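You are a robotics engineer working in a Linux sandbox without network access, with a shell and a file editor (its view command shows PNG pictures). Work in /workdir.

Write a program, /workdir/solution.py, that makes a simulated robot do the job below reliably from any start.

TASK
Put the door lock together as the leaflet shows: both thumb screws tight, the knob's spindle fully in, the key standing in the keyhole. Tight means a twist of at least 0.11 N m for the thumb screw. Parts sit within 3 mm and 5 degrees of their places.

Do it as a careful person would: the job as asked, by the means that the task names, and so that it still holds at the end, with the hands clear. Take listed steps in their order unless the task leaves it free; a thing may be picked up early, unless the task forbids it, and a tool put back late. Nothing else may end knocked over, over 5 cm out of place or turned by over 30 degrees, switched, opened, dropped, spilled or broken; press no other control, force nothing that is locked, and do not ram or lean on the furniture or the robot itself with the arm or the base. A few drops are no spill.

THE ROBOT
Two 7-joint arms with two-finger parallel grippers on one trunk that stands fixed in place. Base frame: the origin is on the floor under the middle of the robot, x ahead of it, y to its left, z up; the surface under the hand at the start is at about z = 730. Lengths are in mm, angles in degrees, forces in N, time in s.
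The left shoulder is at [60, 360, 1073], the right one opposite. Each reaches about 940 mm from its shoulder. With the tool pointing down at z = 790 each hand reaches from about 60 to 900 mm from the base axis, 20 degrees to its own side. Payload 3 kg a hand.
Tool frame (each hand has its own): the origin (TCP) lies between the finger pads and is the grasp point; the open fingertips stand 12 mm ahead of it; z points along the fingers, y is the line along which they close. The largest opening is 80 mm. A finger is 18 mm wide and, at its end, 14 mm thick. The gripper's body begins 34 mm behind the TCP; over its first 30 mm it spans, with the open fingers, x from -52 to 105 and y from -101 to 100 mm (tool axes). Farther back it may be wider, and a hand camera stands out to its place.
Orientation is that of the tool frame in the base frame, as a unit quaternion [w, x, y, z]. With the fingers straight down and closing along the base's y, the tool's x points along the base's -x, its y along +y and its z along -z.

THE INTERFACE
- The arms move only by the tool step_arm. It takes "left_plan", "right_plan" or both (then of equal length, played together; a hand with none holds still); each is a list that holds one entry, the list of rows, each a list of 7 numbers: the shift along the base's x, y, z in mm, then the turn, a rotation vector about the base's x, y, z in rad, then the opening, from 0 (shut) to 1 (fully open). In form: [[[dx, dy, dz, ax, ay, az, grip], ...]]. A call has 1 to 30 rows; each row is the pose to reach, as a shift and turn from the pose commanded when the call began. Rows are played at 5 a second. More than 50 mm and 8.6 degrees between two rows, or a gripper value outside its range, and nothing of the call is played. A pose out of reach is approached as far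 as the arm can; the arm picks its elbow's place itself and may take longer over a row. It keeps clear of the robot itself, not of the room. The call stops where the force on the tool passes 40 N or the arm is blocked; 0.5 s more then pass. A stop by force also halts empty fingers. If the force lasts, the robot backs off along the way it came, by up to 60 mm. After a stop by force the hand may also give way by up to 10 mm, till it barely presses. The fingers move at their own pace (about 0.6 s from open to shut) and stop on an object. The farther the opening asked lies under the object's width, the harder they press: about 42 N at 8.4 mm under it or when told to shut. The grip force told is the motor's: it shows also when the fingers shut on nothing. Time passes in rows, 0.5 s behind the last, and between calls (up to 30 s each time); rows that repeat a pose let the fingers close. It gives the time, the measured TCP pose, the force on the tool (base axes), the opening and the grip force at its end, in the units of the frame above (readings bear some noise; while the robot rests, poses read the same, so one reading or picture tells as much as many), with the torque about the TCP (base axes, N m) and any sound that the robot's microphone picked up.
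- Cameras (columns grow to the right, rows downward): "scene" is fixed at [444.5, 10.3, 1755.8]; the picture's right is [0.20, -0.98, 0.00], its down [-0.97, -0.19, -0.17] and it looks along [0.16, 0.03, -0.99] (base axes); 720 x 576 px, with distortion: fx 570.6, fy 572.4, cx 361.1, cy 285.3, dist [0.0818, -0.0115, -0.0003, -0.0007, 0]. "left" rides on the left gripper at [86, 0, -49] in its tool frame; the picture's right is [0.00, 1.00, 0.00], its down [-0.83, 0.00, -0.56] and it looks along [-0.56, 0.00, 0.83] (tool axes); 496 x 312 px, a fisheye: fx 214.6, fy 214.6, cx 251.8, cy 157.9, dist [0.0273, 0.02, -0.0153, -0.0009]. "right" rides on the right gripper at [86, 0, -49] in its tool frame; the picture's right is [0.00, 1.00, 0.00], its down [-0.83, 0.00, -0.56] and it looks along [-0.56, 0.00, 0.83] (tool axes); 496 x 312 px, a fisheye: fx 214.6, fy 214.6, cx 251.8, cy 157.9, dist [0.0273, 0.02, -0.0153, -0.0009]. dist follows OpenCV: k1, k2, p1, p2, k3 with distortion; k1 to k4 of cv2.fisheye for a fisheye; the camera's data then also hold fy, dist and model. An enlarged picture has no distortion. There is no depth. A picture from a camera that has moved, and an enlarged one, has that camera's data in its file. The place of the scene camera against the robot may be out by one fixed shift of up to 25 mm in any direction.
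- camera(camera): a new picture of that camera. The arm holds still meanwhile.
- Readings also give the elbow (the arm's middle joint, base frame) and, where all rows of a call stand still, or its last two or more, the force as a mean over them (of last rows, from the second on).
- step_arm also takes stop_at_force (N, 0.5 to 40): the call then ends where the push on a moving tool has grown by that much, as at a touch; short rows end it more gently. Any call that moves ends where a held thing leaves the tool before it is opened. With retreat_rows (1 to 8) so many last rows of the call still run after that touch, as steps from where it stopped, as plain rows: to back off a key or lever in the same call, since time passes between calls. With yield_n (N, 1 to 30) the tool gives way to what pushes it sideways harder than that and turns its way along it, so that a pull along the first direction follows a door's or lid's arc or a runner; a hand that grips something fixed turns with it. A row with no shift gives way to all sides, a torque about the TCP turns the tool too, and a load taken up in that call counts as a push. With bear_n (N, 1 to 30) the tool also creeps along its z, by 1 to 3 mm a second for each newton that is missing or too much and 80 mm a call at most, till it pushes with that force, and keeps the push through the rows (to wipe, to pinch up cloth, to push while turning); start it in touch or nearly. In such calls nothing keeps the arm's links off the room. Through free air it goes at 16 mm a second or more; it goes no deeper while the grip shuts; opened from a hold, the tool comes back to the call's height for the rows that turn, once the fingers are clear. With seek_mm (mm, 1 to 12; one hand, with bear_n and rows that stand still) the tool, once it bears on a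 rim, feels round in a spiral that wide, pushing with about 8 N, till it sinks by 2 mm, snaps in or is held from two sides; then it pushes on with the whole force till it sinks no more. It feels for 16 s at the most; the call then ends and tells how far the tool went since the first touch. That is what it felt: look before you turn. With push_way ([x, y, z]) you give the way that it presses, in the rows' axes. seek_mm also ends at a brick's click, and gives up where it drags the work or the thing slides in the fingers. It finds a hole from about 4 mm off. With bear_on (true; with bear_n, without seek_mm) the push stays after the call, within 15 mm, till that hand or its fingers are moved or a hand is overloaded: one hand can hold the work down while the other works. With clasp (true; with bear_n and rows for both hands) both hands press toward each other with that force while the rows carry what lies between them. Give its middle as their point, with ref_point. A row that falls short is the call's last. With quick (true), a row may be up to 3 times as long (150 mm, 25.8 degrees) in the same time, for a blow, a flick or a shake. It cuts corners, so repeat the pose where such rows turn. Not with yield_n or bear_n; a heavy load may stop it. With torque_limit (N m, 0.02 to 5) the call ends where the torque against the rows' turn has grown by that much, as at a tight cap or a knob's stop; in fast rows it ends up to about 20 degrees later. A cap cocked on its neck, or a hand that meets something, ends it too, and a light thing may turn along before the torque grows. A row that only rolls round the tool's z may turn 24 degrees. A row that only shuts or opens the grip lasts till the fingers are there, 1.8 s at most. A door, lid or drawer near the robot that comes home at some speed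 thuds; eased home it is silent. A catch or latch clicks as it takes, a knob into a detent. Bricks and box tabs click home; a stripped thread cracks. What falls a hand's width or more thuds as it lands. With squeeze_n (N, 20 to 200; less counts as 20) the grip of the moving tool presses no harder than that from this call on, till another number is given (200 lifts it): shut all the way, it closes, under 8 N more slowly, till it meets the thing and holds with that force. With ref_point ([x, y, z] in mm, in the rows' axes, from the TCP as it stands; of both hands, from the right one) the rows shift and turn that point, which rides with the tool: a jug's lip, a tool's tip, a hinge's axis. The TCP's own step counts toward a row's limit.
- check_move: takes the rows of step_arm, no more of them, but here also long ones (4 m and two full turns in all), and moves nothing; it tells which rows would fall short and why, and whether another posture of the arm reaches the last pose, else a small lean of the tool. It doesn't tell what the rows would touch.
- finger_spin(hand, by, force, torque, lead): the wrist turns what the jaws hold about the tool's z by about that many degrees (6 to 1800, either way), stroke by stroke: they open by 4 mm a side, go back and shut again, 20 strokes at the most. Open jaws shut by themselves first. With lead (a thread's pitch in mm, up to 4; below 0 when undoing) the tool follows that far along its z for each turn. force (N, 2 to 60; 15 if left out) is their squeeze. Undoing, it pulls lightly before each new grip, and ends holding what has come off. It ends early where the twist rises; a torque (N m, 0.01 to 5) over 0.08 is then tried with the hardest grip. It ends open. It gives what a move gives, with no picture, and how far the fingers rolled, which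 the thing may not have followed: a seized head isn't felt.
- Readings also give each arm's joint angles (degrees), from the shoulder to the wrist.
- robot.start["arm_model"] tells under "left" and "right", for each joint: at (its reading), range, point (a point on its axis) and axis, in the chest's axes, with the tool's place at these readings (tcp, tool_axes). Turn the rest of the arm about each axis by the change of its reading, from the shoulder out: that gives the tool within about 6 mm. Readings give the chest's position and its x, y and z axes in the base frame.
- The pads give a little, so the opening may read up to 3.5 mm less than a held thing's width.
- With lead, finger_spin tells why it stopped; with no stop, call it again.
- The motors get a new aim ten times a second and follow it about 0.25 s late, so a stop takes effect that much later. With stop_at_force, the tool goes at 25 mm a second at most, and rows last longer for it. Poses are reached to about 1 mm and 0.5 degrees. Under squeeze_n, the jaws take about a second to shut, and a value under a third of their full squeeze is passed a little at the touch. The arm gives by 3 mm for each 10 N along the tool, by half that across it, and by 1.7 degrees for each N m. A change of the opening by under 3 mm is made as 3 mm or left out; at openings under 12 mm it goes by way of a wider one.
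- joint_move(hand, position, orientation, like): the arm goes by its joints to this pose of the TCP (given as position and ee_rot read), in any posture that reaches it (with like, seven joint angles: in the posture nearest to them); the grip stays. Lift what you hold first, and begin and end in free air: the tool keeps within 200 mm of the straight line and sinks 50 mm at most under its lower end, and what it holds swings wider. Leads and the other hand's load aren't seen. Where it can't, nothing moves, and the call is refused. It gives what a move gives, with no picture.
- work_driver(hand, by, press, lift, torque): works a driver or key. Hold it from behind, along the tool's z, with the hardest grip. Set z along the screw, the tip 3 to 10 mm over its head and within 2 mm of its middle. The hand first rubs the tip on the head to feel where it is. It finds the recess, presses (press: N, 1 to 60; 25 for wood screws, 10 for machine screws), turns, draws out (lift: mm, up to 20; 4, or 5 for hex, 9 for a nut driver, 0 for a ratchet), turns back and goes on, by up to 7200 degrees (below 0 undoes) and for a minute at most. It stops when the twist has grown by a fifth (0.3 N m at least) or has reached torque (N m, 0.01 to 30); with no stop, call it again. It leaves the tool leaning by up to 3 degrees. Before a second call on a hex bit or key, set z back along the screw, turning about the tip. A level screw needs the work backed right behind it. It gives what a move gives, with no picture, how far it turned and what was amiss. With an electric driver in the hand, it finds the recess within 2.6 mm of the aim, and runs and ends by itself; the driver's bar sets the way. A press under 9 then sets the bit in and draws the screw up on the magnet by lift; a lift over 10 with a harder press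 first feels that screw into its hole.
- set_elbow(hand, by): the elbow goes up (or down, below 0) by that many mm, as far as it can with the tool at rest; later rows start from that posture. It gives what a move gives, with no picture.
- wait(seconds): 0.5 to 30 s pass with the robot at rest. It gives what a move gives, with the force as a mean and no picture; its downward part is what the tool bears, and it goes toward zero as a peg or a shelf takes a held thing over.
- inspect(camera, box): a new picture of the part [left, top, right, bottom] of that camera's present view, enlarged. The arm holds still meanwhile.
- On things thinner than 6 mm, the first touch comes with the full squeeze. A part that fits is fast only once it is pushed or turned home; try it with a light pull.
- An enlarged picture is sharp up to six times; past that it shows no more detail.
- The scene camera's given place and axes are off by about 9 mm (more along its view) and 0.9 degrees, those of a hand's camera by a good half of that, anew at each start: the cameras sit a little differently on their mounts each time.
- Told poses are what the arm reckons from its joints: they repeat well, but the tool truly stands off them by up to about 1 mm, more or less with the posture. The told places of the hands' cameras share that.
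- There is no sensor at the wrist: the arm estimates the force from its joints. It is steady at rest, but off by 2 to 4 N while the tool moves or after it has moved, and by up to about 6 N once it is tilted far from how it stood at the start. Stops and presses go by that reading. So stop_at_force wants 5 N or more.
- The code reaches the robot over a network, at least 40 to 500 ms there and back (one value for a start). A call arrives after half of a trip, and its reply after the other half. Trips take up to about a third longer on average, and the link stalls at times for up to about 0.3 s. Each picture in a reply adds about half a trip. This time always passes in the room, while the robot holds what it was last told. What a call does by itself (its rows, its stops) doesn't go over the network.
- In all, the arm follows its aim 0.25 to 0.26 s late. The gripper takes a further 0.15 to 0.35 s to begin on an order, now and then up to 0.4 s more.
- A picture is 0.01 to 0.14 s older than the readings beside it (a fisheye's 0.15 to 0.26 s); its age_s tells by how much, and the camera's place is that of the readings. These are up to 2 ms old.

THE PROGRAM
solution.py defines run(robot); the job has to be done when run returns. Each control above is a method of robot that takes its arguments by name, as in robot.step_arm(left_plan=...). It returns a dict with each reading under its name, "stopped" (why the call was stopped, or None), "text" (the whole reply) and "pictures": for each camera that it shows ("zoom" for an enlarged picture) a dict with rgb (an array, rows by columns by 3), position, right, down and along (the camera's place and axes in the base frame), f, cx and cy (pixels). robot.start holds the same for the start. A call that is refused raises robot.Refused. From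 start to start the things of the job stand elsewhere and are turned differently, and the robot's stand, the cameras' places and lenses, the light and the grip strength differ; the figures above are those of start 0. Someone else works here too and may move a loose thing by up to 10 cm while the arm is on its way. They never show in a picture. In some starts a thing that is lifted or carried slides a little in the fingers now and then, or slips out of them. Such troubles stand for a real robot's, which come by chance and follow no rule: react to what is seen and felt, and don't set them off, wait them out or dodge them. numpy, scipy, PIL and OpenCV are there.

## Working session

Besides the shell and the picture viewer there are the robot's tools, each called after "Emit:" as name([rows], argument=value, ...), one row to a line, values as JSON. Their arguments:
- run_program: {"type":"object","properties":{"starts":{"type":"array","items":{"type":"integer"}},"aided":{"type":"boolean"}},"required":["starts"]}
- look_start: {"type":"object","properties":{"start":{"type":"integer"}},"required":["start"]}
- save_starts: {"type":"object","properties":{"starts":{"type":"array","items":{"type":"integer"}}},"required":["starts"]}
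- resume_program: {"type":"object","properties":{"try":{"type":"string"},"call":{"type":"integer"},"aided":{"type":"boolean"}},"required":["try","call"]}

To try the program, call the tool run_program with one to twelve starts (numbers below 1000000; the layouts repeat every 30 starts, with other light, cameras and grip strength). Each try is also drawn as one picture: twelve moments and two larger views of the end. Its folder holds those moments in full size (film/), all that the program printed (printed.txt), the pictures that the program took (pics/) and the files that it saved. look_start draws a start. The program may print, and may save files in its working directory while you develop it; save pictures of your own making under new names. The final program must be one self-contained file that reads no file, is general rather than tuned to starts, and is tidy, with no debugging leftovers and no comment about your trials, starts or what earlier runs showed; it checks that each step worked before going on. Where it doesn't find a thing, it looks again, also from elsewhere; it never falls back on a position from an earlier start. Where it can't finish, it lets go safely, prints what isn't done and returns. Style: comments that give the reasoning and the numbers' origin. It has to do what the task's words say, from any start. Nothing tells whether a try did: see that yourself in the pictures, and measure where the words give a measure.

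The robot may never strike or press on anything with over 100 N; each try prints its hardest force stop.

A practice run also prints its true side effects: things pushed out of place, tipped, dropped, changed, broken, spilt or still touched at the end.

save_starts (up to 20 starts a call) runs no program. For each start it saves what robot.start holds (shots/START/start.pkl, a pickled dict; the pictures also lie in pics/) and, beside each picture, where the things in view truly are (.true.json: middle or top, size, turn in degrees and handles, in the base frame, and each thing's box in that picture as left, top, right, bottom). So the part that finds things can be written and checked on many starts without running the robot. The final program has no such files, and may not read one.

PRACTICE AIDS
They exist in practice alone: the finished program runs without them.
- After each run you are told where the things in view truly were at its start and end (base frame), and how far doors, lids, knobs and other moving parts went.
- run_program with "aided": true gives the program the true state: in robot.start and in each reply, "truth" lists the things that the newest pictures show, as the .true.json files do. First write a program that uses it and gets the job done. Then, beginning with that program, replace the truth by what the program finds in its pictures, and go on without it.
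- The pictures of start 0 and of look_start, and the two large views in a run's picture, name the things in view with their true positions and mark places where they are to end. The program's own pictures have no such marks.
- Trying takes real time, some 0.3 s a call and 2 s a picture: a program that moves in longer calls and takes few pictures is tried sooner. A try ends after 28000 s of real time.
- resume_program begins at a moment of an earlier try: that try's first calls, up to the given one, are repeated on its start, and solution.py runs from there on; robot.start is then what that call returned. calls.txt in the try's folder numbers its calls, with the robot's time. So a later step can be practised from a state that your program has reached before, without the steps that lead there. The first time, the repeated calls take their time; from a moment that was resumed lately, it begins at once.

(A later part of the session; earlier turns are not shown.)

```bash
cd /workdir; cat dev/p1_geom.py dev/p2_view.py
```

```text
"""Puts the door lock together as its leaflet shows.

Each hand camera is first calibrated on its own fingers and on the case. The parts are then found
by laying the edges of their shapes on the pictures, and the case is brought where both hands
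reach all of it. Every part goes the same way: it is looked at from near by, taken, measured in
the fingers, measured again with the case over its seat, lowered till it touches, let go, and
checked where it lies. A step that fails is tried again once the part and the lock have been
found anew; a part that has fallen over is first turned upright.

The sections build on each other: poses, solids, seeing, the parts' shapes, the arms, planning,
finding, handling, and the job itself.
"""

import copy
import itertools
import math

import cv2
import numpy as np
from numpy.lib.stride_tricks import sliding_window_view
from scipy.ndimage import distance_transform_edt
from scipy.optimize import least_squares
from scipy.spatial import ConvexHull
from scipy.spatial.distance import cdist
from scipy.spatial.transform import Rotation

# ----------------------------------------------------------------------------
# Rigid poses: 4 x 4 matrices, lengths in mm, angles in degrees.
# ----------------------------------------------------------------------------


def pose(x=0.0, y=0.0, z=0.0, yaw=0.0, pitch=0.0, roll=0.0):
    T = np.eye(4)
    T[:3, :3] = Rotation.from_euler("ZYX", [yaw, pitch, roll], degrees=True).as_matrix()
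    T[:3, 3] = x, y, z
    return T


def nudge(v):
    """The pose of a shift v[:3] and a rotation vector v[3:]."""
    T = np.eye(4)
    T[:3, :3] = cv2.Rodrigues(np.radians(np.asarray(v[3:], float)))[0]
    T[:3, 3] = v[:3]
    return T


def twist(T):
    """The inverse of nudge."""
    return np.r_[T[:3, 3], Rotation.from_matrix(T[:3, :3]).as_rotvec(degrees=True)]


def inv(T):
    out = np.eye(4)
    out[:3, :3] = T[:3, :3].T
    out[:3, 3] = -T[:3, :3].T @ T[:3, 3]
    return out


def apply(T, points):
    return np.asarray(points, float) @ T[:3, :3].T + T[:3, 3]


def norm(v):
    return float(np.linalg.norm(v))


def wrap(angle, period=360.0):
    return (angle + period / 2) % period - period / 2


def yaw_of(T):
    return math.degrees(math.atan2(T[1, 0] - T[0, 1], T[0, 0] + T[1, 1]))


def gap(A, B, points):
    """How far the points of a thing move at most between poses A and B."""
    return float(np.linalg.norm(apply(A, points) - apply(B, points), axis=1).max())


def tilt_of(T):
    return math.degrees(math.acos(min(1.0, max(-1.0, T[2, 2]))))


# ----------------------------------------------------------------------------
# Solids with flat faces. A solid is a list of faces, a face a list of loops.
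# ----------------------------------------------------------------------------


def circle(r, x=0.0, y=0.0, n=20):
    a = np.arange(n) * 2 * np.pi / n
    return np.c_[x + r * np.cos(a), y + r * np.sin(a)]


def rect(x0, x1, y0, y1):
    return np.array([[x0, y0], [x1, y0], [x1, y1], [x0, y1]], float)


def walls(rings):
    return [[np.array([a[i - 1], a[i], b[i], b[i - 1]])] for a, b in zip(rings, rings[1:]) for i in range(len(a))]


def loft(levels, holes=()):
    """The solid through (outline, z) levels from below; holes are given the same way."""
    faces, bottom, top = [], [], []
    for k, stack in enumerate([levels, *holes]):
        rings = [np.c_[np.asarray(line, float), np.full(len(line), z)] for line, z in stack]
        counterclockwise = cv2.contourArea(np.float32(rings[0][:, :2]), True) > 0
        if counterclockwise != (k == 0):
            rings = [ring[::-1] for ring in rings]
        faces += walls(rings)
        bottom.append(rings[0][::-1])
        top.append(rings[-1])
    return faces + [bottom, top]


def prism(outline, z0, z1, *holes):
    return loft([(outline, z0), (outline, z1)], [[(h, z0), (h, z1)] for h in holes])


def box(x0, x1, y0, y1, z0, z1):
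    return prism(rect(x0, x1, y0, y1), z0, z1)


def lathe(profile, x=0.0, y=0.0, bore=0.0, n=20):
    """The solid of revolution of (radius, z) points, with a bore of that radius."""
    hole = [[(circle(bore, x, y, n), profile[i][1]) for i in (0, -1)]] if bore else []
    return loft([(circle(r, x, y, n), z) for r, z in profile], hole)


def wire(path, r):
    """A round wire along a path that is nowhere upright."""
    path = np.array(path, float)
    rings = []
    for point, run in zip(path, np.gradient(path, axis=0)):
        side = np.cross(run, [0, 0, 1])
        rings.append(point + circle(r, n=12) @ [side / norm(side), np.cross(run, side) / norm(run) / norm(side)])
    return walls(rings) + [[rings[0][::-1]], [rings[-1]]]


def placed(T, solid):
    return [[apply(T, loop) for loop in face] for face in solid]


class Shape:
    """Solids joined into one thing, sorted by their look: brass, grey (iron, steel, paper) or wood."""

    def __init__(self, brass=(), grey=(), wood=()):
        self.faces, sides, owner, normals, edges, pairs = [], [], [], [], [], []
        for look, solid in [(k, solid) for k, group in enumerate((brass, grey, wood)) for solid in group]:
            unpaired = {}
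            for face in solid:
                number = len(normals)
                self.faces.append((face, look))
                area = np.cross(face[0], np.roll(face[0], -1, 0)).sum(0)
                normals.append(area / (norm(area) + 1e-12))
                for loop in face:
                    for a, b in zip(loop, np.roll(loop, -1, 0)):
                        sides.append((a, b))
                        owner.append(number)
                        other = unpaired.pop((b.tobytes(), a.tobytes()), None)
                        if other is None:
                            unpaired[a.tobytes(), b.tobytes()] = number
                        else:
                            edges.append((a, b))
                            pairs.append((other, number))
        self.sides, self.owner = np.array(sides), np.array(owner)
        self.normals, self.edges, self.pairs = np.array(normals), np.array(edges), np.array(pairs)
        first = np.unique(self.owner, return_index=True)[1]
        self.offsets = (self.sides[first, 0] * self.normals).sum(1)
        # Facets of round faces meet at 30 degrees or less and draw no line.
        self.sharp = (self.normals[self.pairs[:, 0]] * self.normals[self.pairs[:, 1]]).sum(1) < 0.82
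        self.points = np.unique(self.sides[:, 0].round(2), axis=0)
        self.middle = (self.points.min(0) + self.points.max(0)) / 2
        self.radius = float(np.linalg.norm(self.points - self.middle, axis=1).max())

    def skin(self, spacing):
        """Points along all edges."""
        count = np.int32(np.linalg.norm(self.edges[:, 1] - self.edges[:, 0], axis=1) / spacing) + 2
        points = np.vstack([np.linspace(a, b, n) for (a, b), n in zip(self.edges, count)])
        return points[np.unique(np.rint(2 * points / spacing), axis=0, return_index=True)[1]]

    def relief(self, T, cell, border=8):
        """This shape at T from above: the first cell's number, and each cell's height and look (-1: none)."""
        ends = apply(T, self.points)[:, :2]
        first = np.floor((ends.min(0) - border) / cell).astype(int)
        size = np.ceil((ends.max(0) + border) / cell).astype(int) - first + 1
        heights, looks = np.full(size[::-1], -1e3, np.float32), np.full(size[::-1], -1, np.int8)
        for (face, look), normal in zip(self.faces, self.normals @ T[:3, :3].T):
            if normal[2] > 0.02:
                loops = [apply(T, loop) for loop in face]
                cells = [loop[:, :2] / cell - first for loop in loops]
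                low, high = np.floor(cells[0].min(0)).astype(int), np.ceil(cells[0].max(0)).astype(int) + 1
                mask = np.zeros((high - low)[::-1], np.uint8)
                cv2.fillPoly(mask, [np.int32(np.rint((c - low) * 16)) for c in cells], 1, shift=4)
                x, y = ((np.arange(low[k], high[k]) + first[k]) * cell for k in (0, 1))
                z = (normal @ loops[0][0] - normal[0] * x - normal[1] * y[:, None]) / normal[2]
                z = np.clip(z, loops[0][:, 2].min(), loops[0][:, 2].max())
                window = np.s_[low[1]:high[1], low[0]:high[0]]
                above = (mask > 0) & (z > heights[window])
                heights[window][above], looks[window][above] = z[above], look
        return first, heights, looks

    def resting(self, up):
        """The pose in which this shape stands on z = 0 with that direction of its own pointing up."""
        T = nudge(np.r_[0, 0, 0, Rotation.align_vectors([[0, 0, 1]], [up])[0].as_rotvec(degrees=True)])
        return pose(z=-apply(T, self.points)[:, 2].min()) @ T

    def facing(self, eye):
        return self.normals @ eye > self.offsets

    def hides(self, eye, points):
        """Which of the points lie behind this shape, seen from eye (all in its own frame)."""
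        hidden = np.zeros(len(points), bool)
        keep = self.facing(eye)[self.owner]
        if not len(points) or not keep.any():
            return hidden
        faces, first = np.unique(self.owner[keep], return_index=True)
        rays = points - eye
        # Crossing counts in a picture plane that is square to the line of sight.
        along = (self.middle - eye) / norm(self.middle - eye)
        right = np.cross(along, [0.36, 0.48, 0.8])
        axes = np.array([right, np.cross(along, right), along]).T
        ends, seen = (self.sides[keep] - eye) @ axes, rays @ axes
        ends = np.float32(ends[..., :2] / np.maximum(ends[..., 2:], 1.0))
        near = np.flatnonzero(seen[:, 2] > 1.0)
        uv = np.float32(seen[near, :2] / seen[near, 2:])
        inside = ((uv > ends.min((0, 1))) & (uv < ends.max((0, 1)))).all(1)
        near, uv = near[inside], uv[inside]
        if not len(near):
            return hidden
        (u0, v0), (u1, v1), u, v = ends[:, 0].T, ends[:, 1].T, uv[:, :1], uv[:, 1:]
        crosses = ((v0 > v) != (v1 > v)) & (((u1 - u0) * (v - v0) > (u - u0) * (v1 - v0)) == (v1 > v0))
        covered = np.logical_xor.reduceat(crosses, first, axis=1)
        behind = points[near] @ self.normals[faces].T < self.offsets[faces] - 0.15
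        hidden[near] = (covered & behind).any(1)
        return hidden

    def outline(self, eye, step):
        """Edge numbers and places along them, every step mm on the lines that eye would see."""
        front = self.facing(eye)[self.pairs]
        drawn = np.flatnonzero((front[:, 0] != front[:, 1]) | (self.sharp & front.any(1)))
        run = self.edges[drawn, 1] - self.edges[drawn, 0]
        sight = self.edges[drawn].mean(1) - eye
        length = np.linalg.norm(np.cross(run, sight), axis=1) / np.linalg.norm(sight, axis=1)
        total = np.cumsum(length)
        marks = np.arange(step / 2, total[-1], step)
        k = np.searchsorted(total, marks)
        return drawn[k], np.clip(1 - (total[k] - marks) / length[k], 0.02, 0.98)

    def at(self, edge, t):
        """Points and directions for what outline gave."""
        run = self.edges[edge, 1] - self.edges[edge, 0]
        return self.edges[edge, 0] + run * t[:, None], run / np.linalg.norm(run, axis=1, keepdims=True)


def joined(parts):
    """(shape, pose) pairs as one Shape."""
    return Shape(*([placed(T, [face for face, its in shape.faces if its == look]) for shape, T in parts]
                   for look in range(3)))
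# ----------------------------------------------------------------------------
# Seeing. The parts are shiny and mirror the table, so their colour says
# little; they are found and measured by laying their edges on the pictures'.
# ----------------------------------------------------------------------------

# The hand camera in the tool frame, from the robot's data sheet.
MOUNT = np.eye(4)
MOUNT[:3, :3] = Rotation.from_matrix([[0, -0.8268, -0.5625], [1, 0, 0], [0, -0.5625, 0.8268]]).as_matrix()
MOUNT[:3, 3] = 86, 0, -48.7
SIDE = 496  # an enlarged picture is so many pixels wide and high
BINS = 8  # edge directions that are told apart when searching


def edge_maps(tone, level):
    """Per edge direction, how much each pixel looks like such an edge (0 to 1); level is a half-sure slope."""
    gx, gy = (cv2.Sobel(tone, cv2.CV_32F, *order, scale=1 / 8) for order in ((1, 0), (0, 1)))
    add = np.ones((1, 3), np.float32)
    xx, yy, xy = (cv2.transform(product, add) for product in (gx * gx, gy * gy, gx * gy))
    angles = np.arange(BINS) * 2 * np.pi / BINS
    scale = 1 / (xx + yy + level ** 2)
    c, s = (xx - yy) * scale, 2 * xy * scale
    return np.array([np.maximum(math.cos(a) * c + math.sin(a) * s, 0) for a in angles])


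def tolerant(maps, radius):
    """Edge maps that forgive a miss by radius pixels, but still like a hit best."""
    disc = cv2.getStructuringElement(cv2.MORPH_ELLIPSE, (2 * radius + 1,) * 2)
    return np.array([cv2.blur(cv2.dilate(m, disc), (radius | 1,) * 2) for m in maps])


def colour(tone):
    """Red over blue and red over green, which do not change with the brightness, and blue itself."""
    red, green, blue = np.moveaxis(np.log(np.maximum(np.exp(tone) - 17, 1)), -1, 0)
    # A bright camera cuts off the wood's red, and then its green. They are made up by wood's usual
    # ratios (as logarithms, 0.34 for green over blue and 0.6 of that for red over green); white stays white.
    full = math.log(255)
    green = np.where((green > full) & (blue < full - 0.06), np.maximum(green, blue + 0.34), green)
    red = np.where(red > full, np.maximum(red, green + 0.6 * np.minimum(green - blue, 0.4)), red)
    return np.dstack([red - blue, red - green, blue])


def direction_bin(normal):
    return np.rint(np.arctan2(normal[..., 1], normal[..., 0]) * BINS / np.pi).astype(int) % BINS


class View:
    """An enlarged (pinhole) picture of a hand camera."""

    def __init__(self, picture, arm):
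        self.rgb, self.f, self.arm = picture["rgb"], picture["f"], arm
        self.centre = np.array([picture["cx"], picture["cy"]], float)
        stated = pose(*picture["position"])
        stated[:3, :3] = Rotation.from_matrix(np.c_[picture["right"], picture["down"], picture["along"]]).as_matrix()
        self.tool = stated @ inv(MOUNT) @ pose(*arm.shift)
        self.told = self.tool @ MOUNT
        self.blockers = []  # (shape, pose) of the fingers and of what they held
        # Logarithms make an edge on black iron count like one on bright brass.
        self.tone = cv2.GaussianBlur(np.log(np.float32(self.rgb) + 25), (0, 0), 0.7)
        self.maps = {}

    @property
    def camera(self):
        return self.told @ self.arm.mounting

    def pixels(self, points):
        """Where points of the camera's frame show."""
        return self.f * points[..., :2] / np.maximum(points[..., 2:], 1.0) + self.centre

    def shows(self, uv, margin=4):
        return ((uv > margin) & (uv < np.array(self.rgb.shape[1::-1]) - 1 - margin)).all(-1)

    def lines(self, T, points, directions):
        """Camera coordinates, pixels and picture normals of edge points of a thing at T."""
< truncated lines 333-420 >
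...ach / pixel.mean()), 2, 24))
            offset, sure = view.nearest_edges(uv, normal, span)
            across = np.c_[normal, -(normal * seen[:, :2]).sum(1) / seen[:, 2]]
            across = across @ (inv(view.camera) @ frame)[:3, :3]
            J = np.c_[across, np.radians(np.cross(apply(inv(frame) @ T, points) - v[:3], across))]
            # However many samples a picture gives, the shapes are good to about 0.05 mm only.
            variance = (0.05 ** 2 + (0.1 * pixel.mean()) ** 2) * max(len(points), 100)
            weight = sure / (1 + (offset / max(0.7, 0.3 * span)) ** 2) ** 2 / variance
            information += J.T @ (J * weight[:, None])
            pull += J.T @ (weight * offset * pixel)
            support += (sure * np.exp(-(offset / np.maximum(0.4 / pixel, 1.0)) ** 2)).sum() / count
        v += np.linalg.solve(information + prior, pull - prior @ v)
    return Fit(frame @ nudge(v) @ local, support, information, count)


def likely_twists(shape, T, views, spread, frame, others, count):
    """The twists within two spreads that lay the edges best, by a random search that narrows down."""
    local = inv(frame) @ T
    tables = []
    for view in views:
        points, directions = view.samples(shape, T, others, 6.0)
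        if len(points) >= 8:
            pick = np.unique(np.linspace(0, len(points) - 1, max(60, 240 // len(views))).astype(int))
            seen, _, normal = view.lines(T, points[pick], directions[pick])
            tables.append((view, np.float32(apply(local, points[pick])), direction_bin(normal), seen[:, 2].mean()))
    if not tables:
        return [np.zeros(6)]
    rng = np.random.default_rng(1)
    twists = np.r_[np.zeros((1, 6)), rng.uniform(-2, 2, (1500, 6)) * spread]
    arm = np.r_[np.ones(3), np.full(3, np.radians(np.linalg.norm(apply(local, shape.points), axis=1).max()))]
    slack = max(0.3 * (spread * arm).max(), 0.6)
    for scatter in (0.35, 0.2, 0.1, 0):
        turns = Rotation.from_rotvec(twists[:, 3:], degrees=True).as_matrix()
        score = 0
        for view, points, bins, depth in tables:
            seen = inv(view.camera) @ frame
            moved = np.float32(seen[:3, :3] @ turns) @ points.T + np.float32(apply(seen, twists[:, :3]))[..., None]
            uv = moved[:, :2] * np.float32(view.f / 2) / np.maximum(moved[:, 2:], 1)
            uv = np.clip(uv + np.float32(view.centre / 2)[:, None], 0, SIDE // 2 - 1).astype(np.int32)
            score = score + view.response(slack * view.f / depth)[bins, uv[:, 1], uv[:, 0]].sum(1, dtype=float)
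        twists = twists[np.argsort(-score * (1 - 0.004 * np.square(twists / spread).sum(1)))[:40]]
        if scatter:
            twists = np.r_[twists, np.repeat(twists, 14, 0) + rng.normal(0, scatter, (560, 6)) * spread]
            slack = max(0.6 * slack, 0.5)
    chosen = []
    for v in twists:
        if all(np.abs((v - other) * arm).max() > 1.5 for other in chosen):
            chosen.append(v)
    return chosen[:count]


def measure(shape, T, views, spread, others=(), frame=None, tries=2):
    """The pose near T that the views support best. spread tells how far off T may be
    (mm along and degrees about the axes of frame: level, through the thing's middle, if left out)."""
    frame = pose(*apply(T, shape.middle)) if frame is None else frame
    spread = np.array(spread, float)
    starts = likely_twists(shape, T, views, spread, frame, others, tries)
    return max((refine(shape, T, views, spread, frame, v, others) for v in starts), key=lambda fit: fit.support)


def best_yaw(shape, fit, views, others, turns=(0,)):
    """Most edges of a round thing fit at any yaw, so a fit can miss that its arm or legs point elsewhere.
    This tries the 36 degrees to either side of each of the turns."""
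    spread = 0.4, 0.4, 0.4, 0.5, 0.8, 18
    fits = [measure(shape, fit.T @ pose(yaw=turn), views, spread, others, fit.T, 4) for turn in turns]
    best = max(fits, key=lambda entry: entry.support)
    return best if best.support > fit.support + 0.02 else fit


def spindle_votes(T, view):
    """The yaw of the camera about the knob at T; and for each half degree from there up to 90, how well the picture
    shows the end edges of the square spindle. Their slopes tell its yaw; the long edges are too rounded for that."""
    x, y, _ = apply(inv(T), view.camera[:3, 3])
    facing, yaws, scores = math.degrees(math.atan2(y, x)), np.arange(-90, 90, 0.5), []
    edge = np.linspace((3.9, -2.9, 0.2), (3.9, 2.9, 0.2), 30)
    for yaw in yaws:
        seen, uv, normal = view.lines(T @ pose(yaw=facing + yaw), edge, np.tile([0, 1, 0], (30, 1)))
        offsets = np.arange(-1.4, 1.4, 0.03)[:, None, None] * view.f / seen[0, 2]
        profile = cv2.remap(view.tone, np.float32(uv + offsets * normal), None, cv2.INTER_CUBIC)
        # Slopes count by their logarithm over the grain's 0.03, lest a bright rim behind the spindle outvote it.
        scores.append(np.log1p(np.linalg.norm(profile[4:] - profile[:-4], axis=2) / 0.03).mean(1).max())
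    # Two edges show, 90 degrees apart; each counts by the length at which it is seen.
    return facing, np.log(np.average(np.reshape(scores, (2, -1)), 0, np.cos(np.radians(yaws)).reshape(2, -1)) + 1e-6)


def any_poses(shape, views, near, floor, others, count):
    """Rough poses, all different, for a thing that lies anyhow over the floor, its middle within 24 mm of near."""
    cell = max(1.4, shape.radius / 20)
    places = np.mgrid[-24:24:cell, -24:24:cell, 1:56:1.3 * cell].reshape(3, -1).T + [*near[:2], floor]
    centre = places.mean(0)
    # So many random turns that the next one moves the thing's rim by about two cells.
    turns = Rotation.random(200 * math.ceil((shape.radius / cell) ** 3 / 40 + 20), random_state=1)
    matrices = np.float32(turns.as_matrix())
    # What shows of the shape from 300 sides: 48 points with their edges' directions, and the length of it all.
    sides, patterns, lengths = matrices[:300, 2], [], []
    for eye in shape.middle + 200 * sides:
        points, directions = shape.at(*shape.outline(eye, cell / 2))
        shown = np.c_[points - shape.middle, directions][~shape.hides(eye, points)]
        patterns.append(shown[np.linspace(0, len(shown) - 1, 48).astype(int)].reshape(96, 3))
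        lengths.append(len(shown))
    patterns, weights, tables = np.float32(patterns), np.sqrt(np.float32(lengths)), []
    for view in views:
        back = inv(view.camera)
        middle = apply(back, centre)
        scale = cell * view.f / middle[2]  # pixels to a cell
        shifts = np.rint((view.pixels(apply(back, places)) - view.pixels(middle)) / scale).astype(int)
        span, rim = np.abs(shifts).max(), int(1.5 * shape.radius / cell)
        maps = view.unexplained(others, view.pixels(middle), scale, span + rim)
        windows = sliding_window_view(maps, (2 * span + 1,) * 2, (1, 2))
        tables.append((view, back, middle, scale, rim, windows, shifts + span))
    best, where = [], []
    for chunk in matrices.reshape(-1, 200, 3, 3):
        score = 0
        for view, back, middle, scale, rim, windows, shifts in tables:
            side = (((view.camera[:3, 3] - centre) @ chunk) @ sides.T).argmax(1)
            seen = patterns[side] @ (back[:3, :3] @ chunk).transpose(0, 2, 1)
            uv = view.pixels(middle + seen[:, ::2])
            bins = direction_bin((view.pixels(middle + seen[:, ::2] + 0.1 * seen[:, 1::2]) - uv) @ [[0, 1], [-1, 0]])
            u, v = np.clip(np.rint((uv - view.pixels(middle)) / scale) + rim, 0, 2 * rim).astype(int).transpose(2, 0, 1)
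            # Bare wood scores about 20 of 100 a point, and a long outline that fits says more than a short one.
            hits = (windows[bins, v, u].sum(1, np.int16) - 20 * 48) * weights[side, None, None]
            score = score + hits.transpose(1, 2, 0).copy()[shifts[:, 1], shifts[:, 0]]
        best += list(score.max(0))
        where += list(places[score.argmax(0)])
    best, where, found = np.array(best), np.array(where), []
    for _ in range(count):
        k = best.argmax()
        alike = (matrices[:, :, 2] @ matrices[k, :, 2] > 0.96) & (np.linalg.norm(where - where[k], axis=1) < 8)
        best[alike] = -np.inf
        found.append(nudge(np.r_[where[k], turns[k].as_rotvec(degrees=True)]) @ pose(*-shape.middle))
    return found


class Chart:
    """Views from above, laid over each other at any height, to search an area for a shape."""

    CELL = 2  # mm

    def __init__(self, views, table, area):
        self.views, self.table, self.levels = views, table, {}
        self.origin = np.array([area[0], area[2]], float)
        self.size = np.array([area[1] - area[0], area[3] - area[2]], int) // self.CELL
        self.allowed = np.ones(self.size[::-1], bool)

    def rectified(self, view, height):
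        """(first cell, tone at 1 mm a pixel, mask) of the level plane at that height."""
        camera = view.camera
        corners = (rect(0, SIDE - 1, 0, SIDE - 1) - view.centre) / view.f
        rays = np.c_[corners, np.ones(4)] @ camera[:3, :3].T
        ground = camera[:2, 3] + rays[:, :2] * (camera[2, 3] - self.table - height) / np.maximum(-rays[:, 2:], 0.1)
        first, last = (np.clip((ends - self.origin) // self.CELL, 0, self.size).astype(int)
                       for ends in (ground.min(0), ground.max(0)))
        if (last - first).min() < 4:
            return None
        seen = inv(camera) @ pose(*(self.origin + first * self.CELL), self.table + height)
        H = np.array([[view.f, 0, view.centre[0]], [0, view.f, view.centre[1]], [0, 0, 1]]) @ seen[:3, [0, 1, 3]]
        size, flags = tuple((last - first) * self.CELL), cv2.INTER_LINEAR | cv2.WARP_INVERSE_MAP
        mask = np.pad(np.ones((SIDE - 8,) * 2, np.float32), 4)
        for shape, where in view.blockers:
            outline = view.pixels(apply(inv(camera) @ where, shape.points))
            cv2.fillConvexPoly(mask, cv2.convexHull(np.int32(np.clip(outline, -5000, 5000))), 0)
        mask = cv2.warpPerspective(cv2.erode(mask, np.ones((5, 5))), H, size, flags=flags)
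        return first, cv2.warpPerspective(view.tone, H, size, flags=flags, borderMode=cv2.BORDER_REPLICATE), mask

    def level(self, height, slack=1):
        """Maps of that height, averaged over the views so that only what lies there agrees:
        edges by direction, then how much each cell looks like brass, grey, wood and paper."""
        if (height, slack) not in self.levels:
            total = np.zeros((BINS + 4, *self.size[::-1]), np.float32)
            seen = np.zeros(self.size[::-1], np.float32)
            for view in self.views:
                found = self.rectified(view, height)
                if found:
                    (i, j), tone, mask = found
                    # With more or less sheen, wood changes a third as much in red over green as in red over blue.
                    # Brass is yellower than that, the floor redder. Paper is grey, and no darker in blue than wood.
                    warm, red, blue = np.moveaxis(colour(tone) - view.arm.wood, -1, 0)
                    grey, yellow = np.clip(-warm / 0.2 - 0.7, 0, 1), warm / 3 - red
                    brass = np.clip(yellow / 0.05 - 0.7, 0, 1) * (1 - grey)
                    looks = np.array([brass, grey, (1 - brass - grey) * (yellow > -0.06), grey * (blue > -0.2)])
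                    maps = np.r_[tolerant(edge_maps(tone, 0.1), slack), looks][:, ::self.CELL, ::self.CELL]
                    mask = mask[::self.CELL, ::self.CELL]
                    total[:, j:j + mask.shape[0], i:i + mask.shape[1]] += maps * mask
                    seen[j:j + mask.shape[0], i:i + mask.shape[1]] += mask
            total /= np.maximum(seen, 0.5)
            # A place with edges of every direction speaks less for any one of them.
            total[:BINS] = np.maximum(total[:BINS] - 0.3 * np.roll(total[:BINS], BINS // 2, 0), 0)
            self.levels[height, slack] = np.int8(127 * total)
        return self.levels[height, slack]

    @staticmethod
    def template(shape, lying):
        """Points, and for each its edge's direction or its look, of shape as seen from above:
        on its edges, on its faces, and just outside it (where its look should end)."""
        def some(rows, count):
            rows = rows[rows[:, 2] < rows[:, 2].min() + 90]
            return rows[np.linspace(0, len(rows) - 1, count).astype(int)]

        eye = apply(inv(lying), [0.3, 0.2, 3000])
        points, directions = shape.at(*shape.outline(eye, 1.0))
        edges = np.c_[apply(lying, points), directions @ lying[:3, :3].T][~shape.hides(eye, points)]
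        first, heights, looks = shape.relief(lying, 1.0)
        distance, nearest = distance_transform_edt(looks < 0, return_indices=True)
        y, x = np.indices(looks.shape)
        cells = np.stack([x + first[0], y + first[1], heights[tuple(nearest)], looks[tuple(nearest)]], -1)
        order = np.random.default_rng(1).permutation
        faces = np.vstack([order(cells[looks == k])[:200] for k in np.unique(looks[looks >= 0])])
        return some(edges, 72), some(faces, 36), some(order(cells[(distance > 3.5) & (distance < 7)]), 36)

    def candidates(self, shape, rest, count, slack=1, turns=(0, 360)):
        """(score, pose) of the places where shape, lying as rest says, matches best."""
        lying = pose(*-apply(rest, shape.middle)[:2]) @ rest
        edges, faces, around = self.template(shape, lying)
        wooden = 2 in faces[:, 3]  # wood on wood: there is no change of look around it
        points = np.r_[edges[:, :3], faces[:, :3], around[:0 if wooden else None, :3]]
        levels = [self.level(2 + 4 * int(z // 4), slack) for z in np.maximum(points[:, 2], 0)]
        looks = BINS + np.r_[faces[:, 3], around[:, 3]].astype(int)
        w, h = self.size
        best, yaws = np.zeros((h, w), np.int16), np.zeros((h, w), np.float32)
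        step = math.degrees((1.5 + slack) / np.linalg.norm(points[:, :2], axis=1).max())
        for yaw in np.arange(*turns, min(step, 10)):
            cells = np.rint(apply(pose(yaw=yaw), points)[:, :2] / self.CELL).astype(int).tolist()
            kinds = np.r_[direction_bin(apply(pose(yaw=yaw + 90), edges[:, 3:])), looks]
            total = np.zeros((h, w), np.int16)
            for n, (maps, k, (i, j)) in enumerate(zip(levels, kinds, cells)):
                shifted = maps[k, max(0, j):h + j, max(0, i):w + i]
                total[max(0, -j):h - j, max(0, -i):w - i] += shifted if n < len(edges) + len(faces) else -shifted
            yaws[total > best] = yaw
            np.maximum(best, total, out=best)
        best *= self.allowed
        found = []
        for _ in range(count):
            j, i = np.unravel_index(best.argmax(), best.shape)
            x, y = self.origin + self.CELL * np.array([i, j])
            found.append((best[j, i] / 127 / (len(edges) + len(faces)), pose(x, y, self.table, yaws[j, i]) @ lying))
            cv2.circle(best, (int(i), int(j)), 4 + int(shape.radius / 12), 0, -1)
        return found
```

```bash
cd /workdir; cat dev/p3_models.py dev/p4_arm.py
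```

```text
# ----------------------------------------------------------------------------
# The lock's parts, as measured in close pictures (to about 0.1 mm). Each has
# its origin on its underside and its axes along the case's when it is in place.
# ----------------------------------------------------------------------------

FLOOR, RIM = 2.7, 20.5  # top of the case's floor and of its walls
PIVOT, SPRING_PIN, HUB, KEYHOLE = (-18, -13), (12, 12), (-36.05, 15.05), (8, -33)
BOSSES = (60.1, 10.55), (-60.1, -37.05)
GUIDE_PINS = (-8, 16.6), (-15, 34.5), (-15, 47.7), (-33.5, 31.6), (-58.7, 41.1)


def stadium(r, x, y0, y1):
    a = np.linspace(0, np.pi, 9)
    return np.r_[np.c_[x + r * np.cos(a), y1 + r * np.sin(a)], np.c_[x - r * np.cos(a), y0 - r * np.sin(a)]]


def keyhole(x, y):
    a = np.linspace(-2.55, 2.55, 13)
    return np.r_[np.c_[x - 3.8 * np.sin(a), y + 3.8 * np.cos(a)], [(x - 2.1, y - 13.2), (x + 2.1, y - 13.2)]]


CASE = Shape(grey=[
    prism([(76, -55), (76, -27.7), (73.2, -27.7), (73.2, -52.2), (-73.2, -52.2), (-73.2, 52.2), (73.2, 52.2),
           (73.2, 45.8), (76, 45.8), (76, 55), (-76, 55), (-76, -55)], 0, RIM),
    box(73.2, 76, 1.7, 22.4, 0, RIM), box(-74, 76, -53, 53, 0, FLOOR),
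    *(lathe([(5.5, FLOOR), (5.5, 20.35)], *at, bore=2.5) for at in BOSSES),
    *(lathe([(2.6, FLOOR), (2.6, 21.25), (1.6, 24.25)], *at, n=14) for at in (PIVOT, SPRING_PIN)),
    *(lathe([(2, FLOOR), (2, 10.8), (1, 13.8)], *at, n=14) for at in GUIDE_PINS),
    lathe([(11.8, FLOOR), (11.8, 6.15)], *HUB, bore=9.55, n=24),
    lathe([(5.35, FLOOR), (5.35, 5.75)], *KEYHOLE, bore=3.7)])

DEAD_BOLT = Shape(
    brass=[box(22.2, 60, -13.7, 13.7, 0, 14.8), box(38, 44.1, -18, -13.7, 0, 11.9)],
    grey=[prism(rect(-58, 22.2, -10, 10), 0, 2.85, rect(-49.4, -32, -3.3, 3.3)),
          lathe([(2.4, 2.85), (2.4, 11.55), (1.4, 14.55)], n=14)])

LEVER = Shape(brass=[prism(
    [(-6.9, 5.9), (30.3, 10.9), (60, 10.9), (60, -10.9), (36, -10.9), (24, -4.9), (12.2, -7.4), (-6.9, -4.9)],
    0, 2.85, circle(3.2, n=16),
    [(42.5, -3.35), (50.5, -3.35), (50.5, -6.6), (55.25, -6.6),
     (55.25, 6.6), (50.5, 6.6), (50.5, 3.35), (42.5, 3.35)])])

LATCH_BOLT = Shape(
    brass=[placed(pose(roll=90), prism([(0, 0), (36.2, 0), (36.2, 2.3), (25.1, 14.4), (0, 14.4)], -11, 11)),
           box(14.9, 19.8, -14.9, -11, 0, 11.5)],
    grey=[prism([(-108, 10.9), (-108, -6.7), (-101.3, -6.7), (-101.3, 3.3), (0, 3.3), (0, 10.9)], 0, 8.6)])

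FOLLOWER = Shape(brass=[
    prism(circle(8.9, n=24), 0, 16.7, rect(-4.67, 4.67, -4.67, 4.67)),
    placed(pose(yaw=23.2), prism(np.r_[stadium(2.5, 0, 0, 18.3)[:9], [(-2.5, 7.9), (2.5, 7.9)]], 4.25, 10))])

SPRING = Shape(grey=[
    wire([(5.2 * math.cos(a), 5.2 * math.sin(a), 0.8 + 0.4 * a) for a in np.linspace(0, 10 * math.pi, 66)], 1),
    wire([(-1.75, -5, 1), (-23.75, 1.2, 1)], 1), wire([(4.75, 3, 1), (37.2, 15.8, 1)], 1)])

COVER = Shape(
    brass=[prism(rect(-73, 73, -51.9, 51.9), 3, 3.05, rect(-72.25, 72.25, -51.15, 51.15)),
           lathe([(16.1, 3), (16.1, 3.7), (13, 5.27), (12.6, 5.3), (12.6, 11.4), (11.6, 13.8)], *HUB, bore=6.4, n=24),
           prism(stadium(7.5, 8, -43, -32.1), 3, 3.25, keyhole(*KEYHOLE))],
    grey=[prism(rect(-75.8, 75.8, -54.8, 54.8), 0, 3, *(circle(3.25, *at, 14) for at in (PIVOT, SPRING_PIN)),
                *(circle(3, *at, 14) for at in BOSSES))])

SCREW = Shape(brass=[lathe([(1.5, 0), (2.25, 1), (2.25, 9)], n=14),
                     lathe([(5.6, 9), (8.05, 11), (8.05, 18.55), (7.07, 20)])])

SQUARE = np.array([(4, -3.2), (4, 3.2), (3.2, 4), (-3.2, 4), (-4, 3.2), (-4, -3.2), (-3.2, -4), (3.2, -4)])
# The dome's very rim mirrors what lies behind it, so it shows (and is drawn here) 0.2 mm smaller than it is.
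KNOB = Shape(
    brass=[lathe([(11, 27.9), (11, 30.9), (8.9, 32.9), (8.9, 41.9), (18.3, 46.4), (22.5, 53.4), (22.8, 58.5),
                  (20.8, 64.7), (14.9, 70.2), (7, 72.8), (2, 73.4)], n=24)],
    grey=[loft([(0.8 * SQUARE, 0), (SQUARE, 0.8), (SQUARE, 27.9)])])

KEY = Shape(grey=[
    lathe([(2.3, 0), (2.97, 0.7), (2.97, 40.9), (4.7, 42.9), (2.97, 44.95), (2.97, 50)], n=14),
    box(-1.36, 1.36, -11.95, -2.5, 5, 14.75),
    placed(pose(z=61.8, pitch=90), prism(circle(13.25), -2, 2, circle(8.2)))])

# What else stands on the table.
LEVER_HOLDER = Shape(wood=[box(-85, 85, -45, 45, 0, 12), *(box(x - 5, x + 5, -27, 27, 12, 20) for x in (-55, 0, 55))])
COVER_HOLDER = Shape(wood=[box(-60, 60, -40, 40, 0, 10), *(box(x - 4, x + 4, -35, 35, 10, 18) for x in (-45, 45))])
SCREW_HOLDER = Shape(wood=[prism(rect(-100, 100, -30, 30), 0, 36, circle(6.5, 78), keyhole(15, 0))])
# Kept free about the case: the palm swings 105 mm around each screw that it turns.
WORKPLACE = Shape(grey=[lathe([(112, 0), (112, 9)], *at) for at in (*BOSSES, (0, 0))])
SOMETHING = Shape(grey=[lathe([(45, 0), (45, 25)])])  # felt, but not seen
LEAFLET = Shape(grey=[placed(pose(roll=90), prism([(0, 0), (193, 0), (96, 265)], -210, 210))])


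# ----------------------------------------------------------------------------
# The arms.
# ----------------------------------------------------------------------------

DOWN = pose(pitch=180)  # fingers down, the camera on the robot's side
OPEN, TIP = 80.0, 12.0  # the widest opening; how far the fingertips stand ahead of the TCP
LIGHT_SQUEEZE, FULL_SQUEEZE = 20, 200  # N: the least limit that the gripper takes, and the one that means none
# The finger at +y as its own camera sees it, from the pad's face: pad, tip and shank.
FINGER = [loft([(rect(-8.85, 8.85, 0, 9.5), -5.05), (rect(-7.9, 7.9, 0, 9.75), 10.95)]),
          loft([(rect(-8.85, 8.85, 9.5, 14.45), -5.05), (rect(-7.9, 7.9, 9.75, 14.65), 10.95)]),
          loft([(rect(-10.8, 10.8, 17.2, 25.1), -22.1), (rect(-8.35, 8.35, 7.05, 15.85), -5.05)])]
# What a finger hides, with a millimetre to spare.
FINGER_SHADE = Shape(grey=[loft([(rect(-12, 12, 10, 27), -40), (rect(-12, 12, 10, 27), -22),
                                 (rect(-10, 10, 4, 17), -6.2)]), box(-9.7, 9.7, -0.3, 15.5, -6.2, 11.8)])
PALM_SOLID = box(-15, 15, -100, 100, -45, -34.1)
PALM = Shape(grey=[PALM_SOLID])


def cloud(spacing, *levels):
    """Points throughout the solid through these (x0, x1, y0, y1, z) levels."""
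    points = []
    for a, b in zip(levels, levels[1:]):
        for x0, x1, y0, y1, z in np.linspace(a, b, int(abs(a[4] - b[4]) / spacing / 2) + 2):
            x, y = np.meshgrid(*(np.linspace(lo, hi, int((hi - lo) / spacing) + 2) for lo, hi in ((x0, x1), (y0, y1))))
            points.append(np.c_[x.ravel(), y.ravel(), np.full(x.size, z)])
    return np.vstack(points)


# For keeping clear of things: a finger, and the palm, plug, camera and wrist behind it.
FINGER_POINTS = cloud(2.4, (-9, 9, 0, 14.6, TIP), (-9, 9, 0, 15.9, -5), (-11, 11, 12, 26, -22))
HAND_POINTS = np.vstack([cloud(9, (-16, 16, -104, 104, -34), (-32, 32, -104, 104, -70), (-32, 32, -104, 104, -100)),
                         cloud(9, (-54, -30, -22, 22, -42), (-54, -30, -22, 22, -88)),
                         cloud(9, (73, 116, -18, 18, -47), (30, 116, -18, 18, -88)),
                         cloud(18, (-50, 50, -50, 50, -100), (-70, 70, -70, 70, -170), (-70, 70, -70, 70, -260))])
# The underside of the wrist's joint, about its middle.
WRIST_POINTS = cloud(16, (-32, 32, -32, 32, -54), (-64, 64, -64, 64, -25))


class Trouble(Exception):
    """A step did not go as planned."""


class Stuck(Trouble):
    """No way to go on is known."""


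def hand_at(point, heading, lean=0.0):
    """Fingers down at that point, turned to heading; a lean about the closing line lifts the camera's side."""
    return pose(*point, heading, 180 + lean)


def raised(T, by):
    return pose(z=by) @ T


def finger_poses(width):
    return pose(y=width / 2), pose(yaw=180) @ pose(y=width / 2)


def finger_points(width):
    return np.vstack([apply(T, FINGER_POINTS) for T in finger_poses(width)])


def lean_and_heading(T):
    """A tool's orientation as a turn about the vertical followed by the shortest tilt (a rotation vector)."""
    axis = np.cross([0, 0, -1], T[:3, 2])
    tilt = axis / (norm(axis) + 1e-12) * (180 - tilt_of(T))
    return tilt, yaw_of(nudge(np.r_[0, 0, 0, -tilt]) @ T @ DOWN)


class Arm:
    """One arm with its hand and camera, and what it holds."""

    def __init__(self, robot, name):
        self.robot, self.name, self.side = robot, name, 1 if name == "left" else -1
        self.lens = robot.start["pictures"][name]
        model = robot.start["arm_model"][name]
        self.shoulder = np.add(robot.start["chest position"], model["point"][0])
        self.roll_middle = -self.side * abs(np.mean(model["range"][6]))
        self.shift = np.zeros(3)  # the TCP, from where the camera's told place and MOUNT would put it
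        self.mounting = np.eye(4)  # the camera's true place against MOUNT
        self.wood = None  # the table's colour in this camera
        self.bias = np.zeros(3)  # from the told TCP to the one that the pictures tell, which is steadier
        self.opening = OPEN  # as asked; width is what the fingers read
        self.load, self.hold = None, None  # the thing in the fingers, and its pose in the tool frame
        self.gripped, self.votes = 0.0, 0  # the width at which they took it; what pictures say of a spindle's yaw
        self.read(robot.start)
        self.first_posture = self.angles

    def read(self, reply):
        w, x, y, z = reply[self.name + "_ee_rot"]
        self.T = pose(*(reply[self.name + "_position"] + self.bias))
        self.T[:3, :3] = Rotation.from_quat([x, y, z, w]).as_matrix()
        self.width = reply[self.name + "_grip_width"]
        self.angles = [float(angle) for angle in reply[self.name + "_joint angles"]]
        self.reply = reply
        if self.load:
            self.load.T = self.T @ self.hold

    def call(self, control, **arguments):
        try:
            self.read(getattr(self.robot, control)(**arguments))
        except self.robot.Refused as refusal:
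            raise Trouble(f"the robot refused a move ({refusal})") from None

    def grab(self, thing, hold):
        self.load, self.hold, self.gripped, self.votes = thing, hold, self.width, 0

    def holds(self):
        """Empty fingers go on to shut."""
        return self.load is not None and self.width > max(0.15, self.gripped - 6)

    def winding(self):
        """With the upper arm upright, the first and third joints share one axis. Over many moves
        they can turn against each other till one meets its stop, and the hand then falls short."""
        return abs(self.angles[0] - self.angles[2])

    def unwind(self):
        x, y, z, w = Rotation.from_matrix(self.T[:3, :3]).as_quat().tolist()
        self.call("joint_move", hand=self.name, position=self.T[:3, 3].tolist(), orientation=[w, x, y, z],
                  like=self.first_posture[:6] + self.angles[6:])

    def roll(self, T):
        """How far from the middle of its range the last joint stands for that pose."""
        azimuth = math.degrees(math.atan2(*(T[:3, 3] - self.shoulder)[1::-1]))
        return wrap(lean_and_heading(T)[1] - azimuth - self.roll_middle), azimuth

    def spare(self, T):
        """By how many mm or degrees the pose is within reach. By the arm's model, the wrist lies
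        207 mm behind the TCP and 88 mm beside the tool's axis, at most 719 mm from the shoulder."""
        offset = T[:3, 3] - 207 * T[:3, 2] - self.shoulder
        along = offset @ T[:3, 2]
        return min(719 - math.hypot(norm(offset - along * T[:3, 2]) - 88, along), 156 - abs(self.roll(T)[0]))

    def wrist(self, T):
        """Points of the wrist. It lies on the robot's side of the tool's axis, and so hangs low in an outward lean."""
        behind = T[:3, 3] - 207 * T[:3, 2]
        inward = (self.shoulder - behind) * [1, 1, 0]
        inward -= (inward @ T[:3, 2]) * T[:3, 2]
        return WRIST_POINTS + behind + 88 * inward / (norm(inward) + 1e-9)

    def within_reach(self, T):
        """T, drawn toward the shoulder by up to 60 mm if it lies too far out."""
        inward = (self.shoulder - T[:3, 3])[:2]
        options = (pose(*by * inward / norm(inward)) @ T for by in range(0, 61, 2))
        return next((option for option in options if self.spare(option) > 0), T)

    def outline(self):
        """Points of the hand and of its load, in the tool frame."""
        points = [HAND_POINTS, finger_points(self.width)[::3], finger_points(max(self.width, self.opening))[::3]]
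        return np.vstack(points + ([apply(self.hold, self.load.kind.skin)] if self.load else []))

    def between(self, A, B, step=45.0):
        """Poses from A (left out) to B, at most step mm apart, turning the way that the last joint can."""
        (tilt_a, heading), (tilt_b, _) = lean_and_heading(A), lean_and_heading(B)
        turn = sum(self.roll(B)) - sum(self.roll(A))
        # A row may turn 8.6 degrees for its 50 mm; the first and last rows are halves, to ease in and out.
        length = max(norm(B[:3, 3] - A[:3, 3]), 5.6 * (abs(turn) + norm(tilt_b - tilt_a)))
        count = max(1, math.ceil(length / step))
        shares = np.r_[np.arange(0.5, count) / count, 1] if count > 1 else [1]
        return [nudge(np.r_[A[:3, 3] + s * (B[:3, 3] - A[:3, 3]), tilt_a + s * (tilt_b - tilt_a)])
                @ hand_at((0, 0, 0), heading + s * turn) for s in shares]

    def play(self, poses, **options):
        """Runs through the poses; tells why it stopped early, if it did."""
        origin, poses = self.T, list(poses)
        while poses:
            rows = []
            while poses and len(rows) < 30 and not (rows and norm(rows[-1][3:6]) > 2.8):
                last = poses.pop(0)
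                turn = Rotation.from_matrix(last[:3, :3] @ origin[:3, :3].T).as_rotvec()
                rows.append([float(v) for v in (*(last[:3, 3] - origin[:3, 3]), *turn, self.opening / OPEN)])
            self.call("step_arm", **{self.name + "_plan": [rows]}, **options)
            if self.reply["stopped"]:
                return self.reply["stopped"]
            origin = last
        return None

    def line(self, *goals, step=45.0):
        """Poses straight from goal to goal, with a row of rest at each, so that no corner is cut."""
        poses, start = [], self.T
        for goal in goals:
            if gap(start, goal, FINGER_POINTS[::50]) > 0.3:
                poses += self.between(start, goal, step) + [goal]
                start = goal
        return poses

    def go(self, *goals, step=45.0, **options):
        return self.play(self.line(*goals, step=step), **options)

    def follow(self, poses):
        """As play, where nothing should be in the way."""
        stopped = self.play(poses)
        # Rows count from the commanded pose, and after a touch that lies some millimetres beyond the true one.
        if poses and not stopped and 2.5 < gap(self.T, poses[-1], FINGER_POINTS) < 9:
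            stopped = self.go(poses[-1])
        if stopped or (poses and gap(self.T, poses[-1], FINGER_POINTS) > 4):
            raise Trouble(f"the {self.name} hand did not get where it was sent ({stopped})")

    def lower(self, goal, step):
        """Down to goal, stopping at a touch (7 N is just over the reading's error). Tells how far it stayed above."""
        self.go(goal, step=step, stop_at_force=7)
        return self.T[2, 3] - goal[2, 3]

    def reach(self, *goals, step=45.0):
        self.follow(self.line(*goals, step=step))

    def open_to(self, width, squeeze=FULL_SQUEEZE):
        self.opening = min(width, OPEN)
        self.play([self.T] * 2, squeeze_n=squeeze)

    def picture(self, box):
        return View(self.robot.inspect(camera=self.name, box=[int(round(v)) for v in box])["pictures"]["zoom"], self)

    def window(self, middle, half):
        """An enlarged picture, given by its middle and half its width on the plane 1 ahead of the camera."""
        along = np.linspace(-0.8, 0.8, 5)
        sides = np.array([np.c_[np.full(5, end), along][:, ::order] for end in (-1, 1) for order in (1, -1)])
        rays = middle + half * sides
        radius = np.linalg.norm(rays, axis=2, keepdims=True) + 1e-9
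        angle, lens = np.arctan(radius), self.lens
        bent = angle * (1 + sum(k * angle ** (2 * n + 2) for n, k in enumerate(lens["dist"])))
        uv = rays / radius * bent * [lens["f"], lens["fy"]] + [lens["cx"], lens["cy"]]
        uv = np.clip(uv, 0, lens["rgb"].shape[1::-1])
        # The fisheye bends the square's sides; the box to ask for is the one that lies inside them.
        view = self.picture([uv[0, :, 0].max(), uv[1, :, 1].max(), uv[2, :, 0].min(), uv[3, :, 1].min()])
        self.bias += 0.3 * (view.tool[:3, 3] - self.T[:3, 3])
        self.T = view.tool
        view.blockers = [(PALM, self.T), *((FINGER_SHADE, self.T @ T) for T in finger_poses(self.width))]
        if self.load:
            self.load.T = self.T @ self.hold
        return view

    def look(self, points, widest=0.46):
        """Enlarged pictures of these points of the room: as many as it takes to keep them fine.
        Under a half width of 0.19 a picture gets no sharper."""
        local = apply(inv(self.T @ MOUNT @ self.mounting), points)
        rays = np.clip(local[:, :2] / np.maximum(local[:, 2:], 10), (-1.5, -0.85), (1.5, 0.85))
        low, size = rays.min(0) - 0.03, np.ptp(rays, axis=0) + 0.06
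        counts = np.ceil(size / (2 * widest))
        tiles, shares = np.unique((rays - low) // (size / counts), axis=0, return_counts=True)
        middles = low + (tiles[shares > 0.04 * len(rays)] + 0.5) * size / counts
        half = max(*size / counts / 2, 0.19)
        return [self.window(middle, half) for middle in np.clip(middles, (-1.2, -0.7), (1.2, 0.7))]

    def own_view(self, view):
        """The view with the tool frame for its room."""
        own = copy.copy(view)
        own.told, own.blockers = MOUNT, [(shape, inv(view.tool) @ T) for shape, T in view.blockers]
        return own
```

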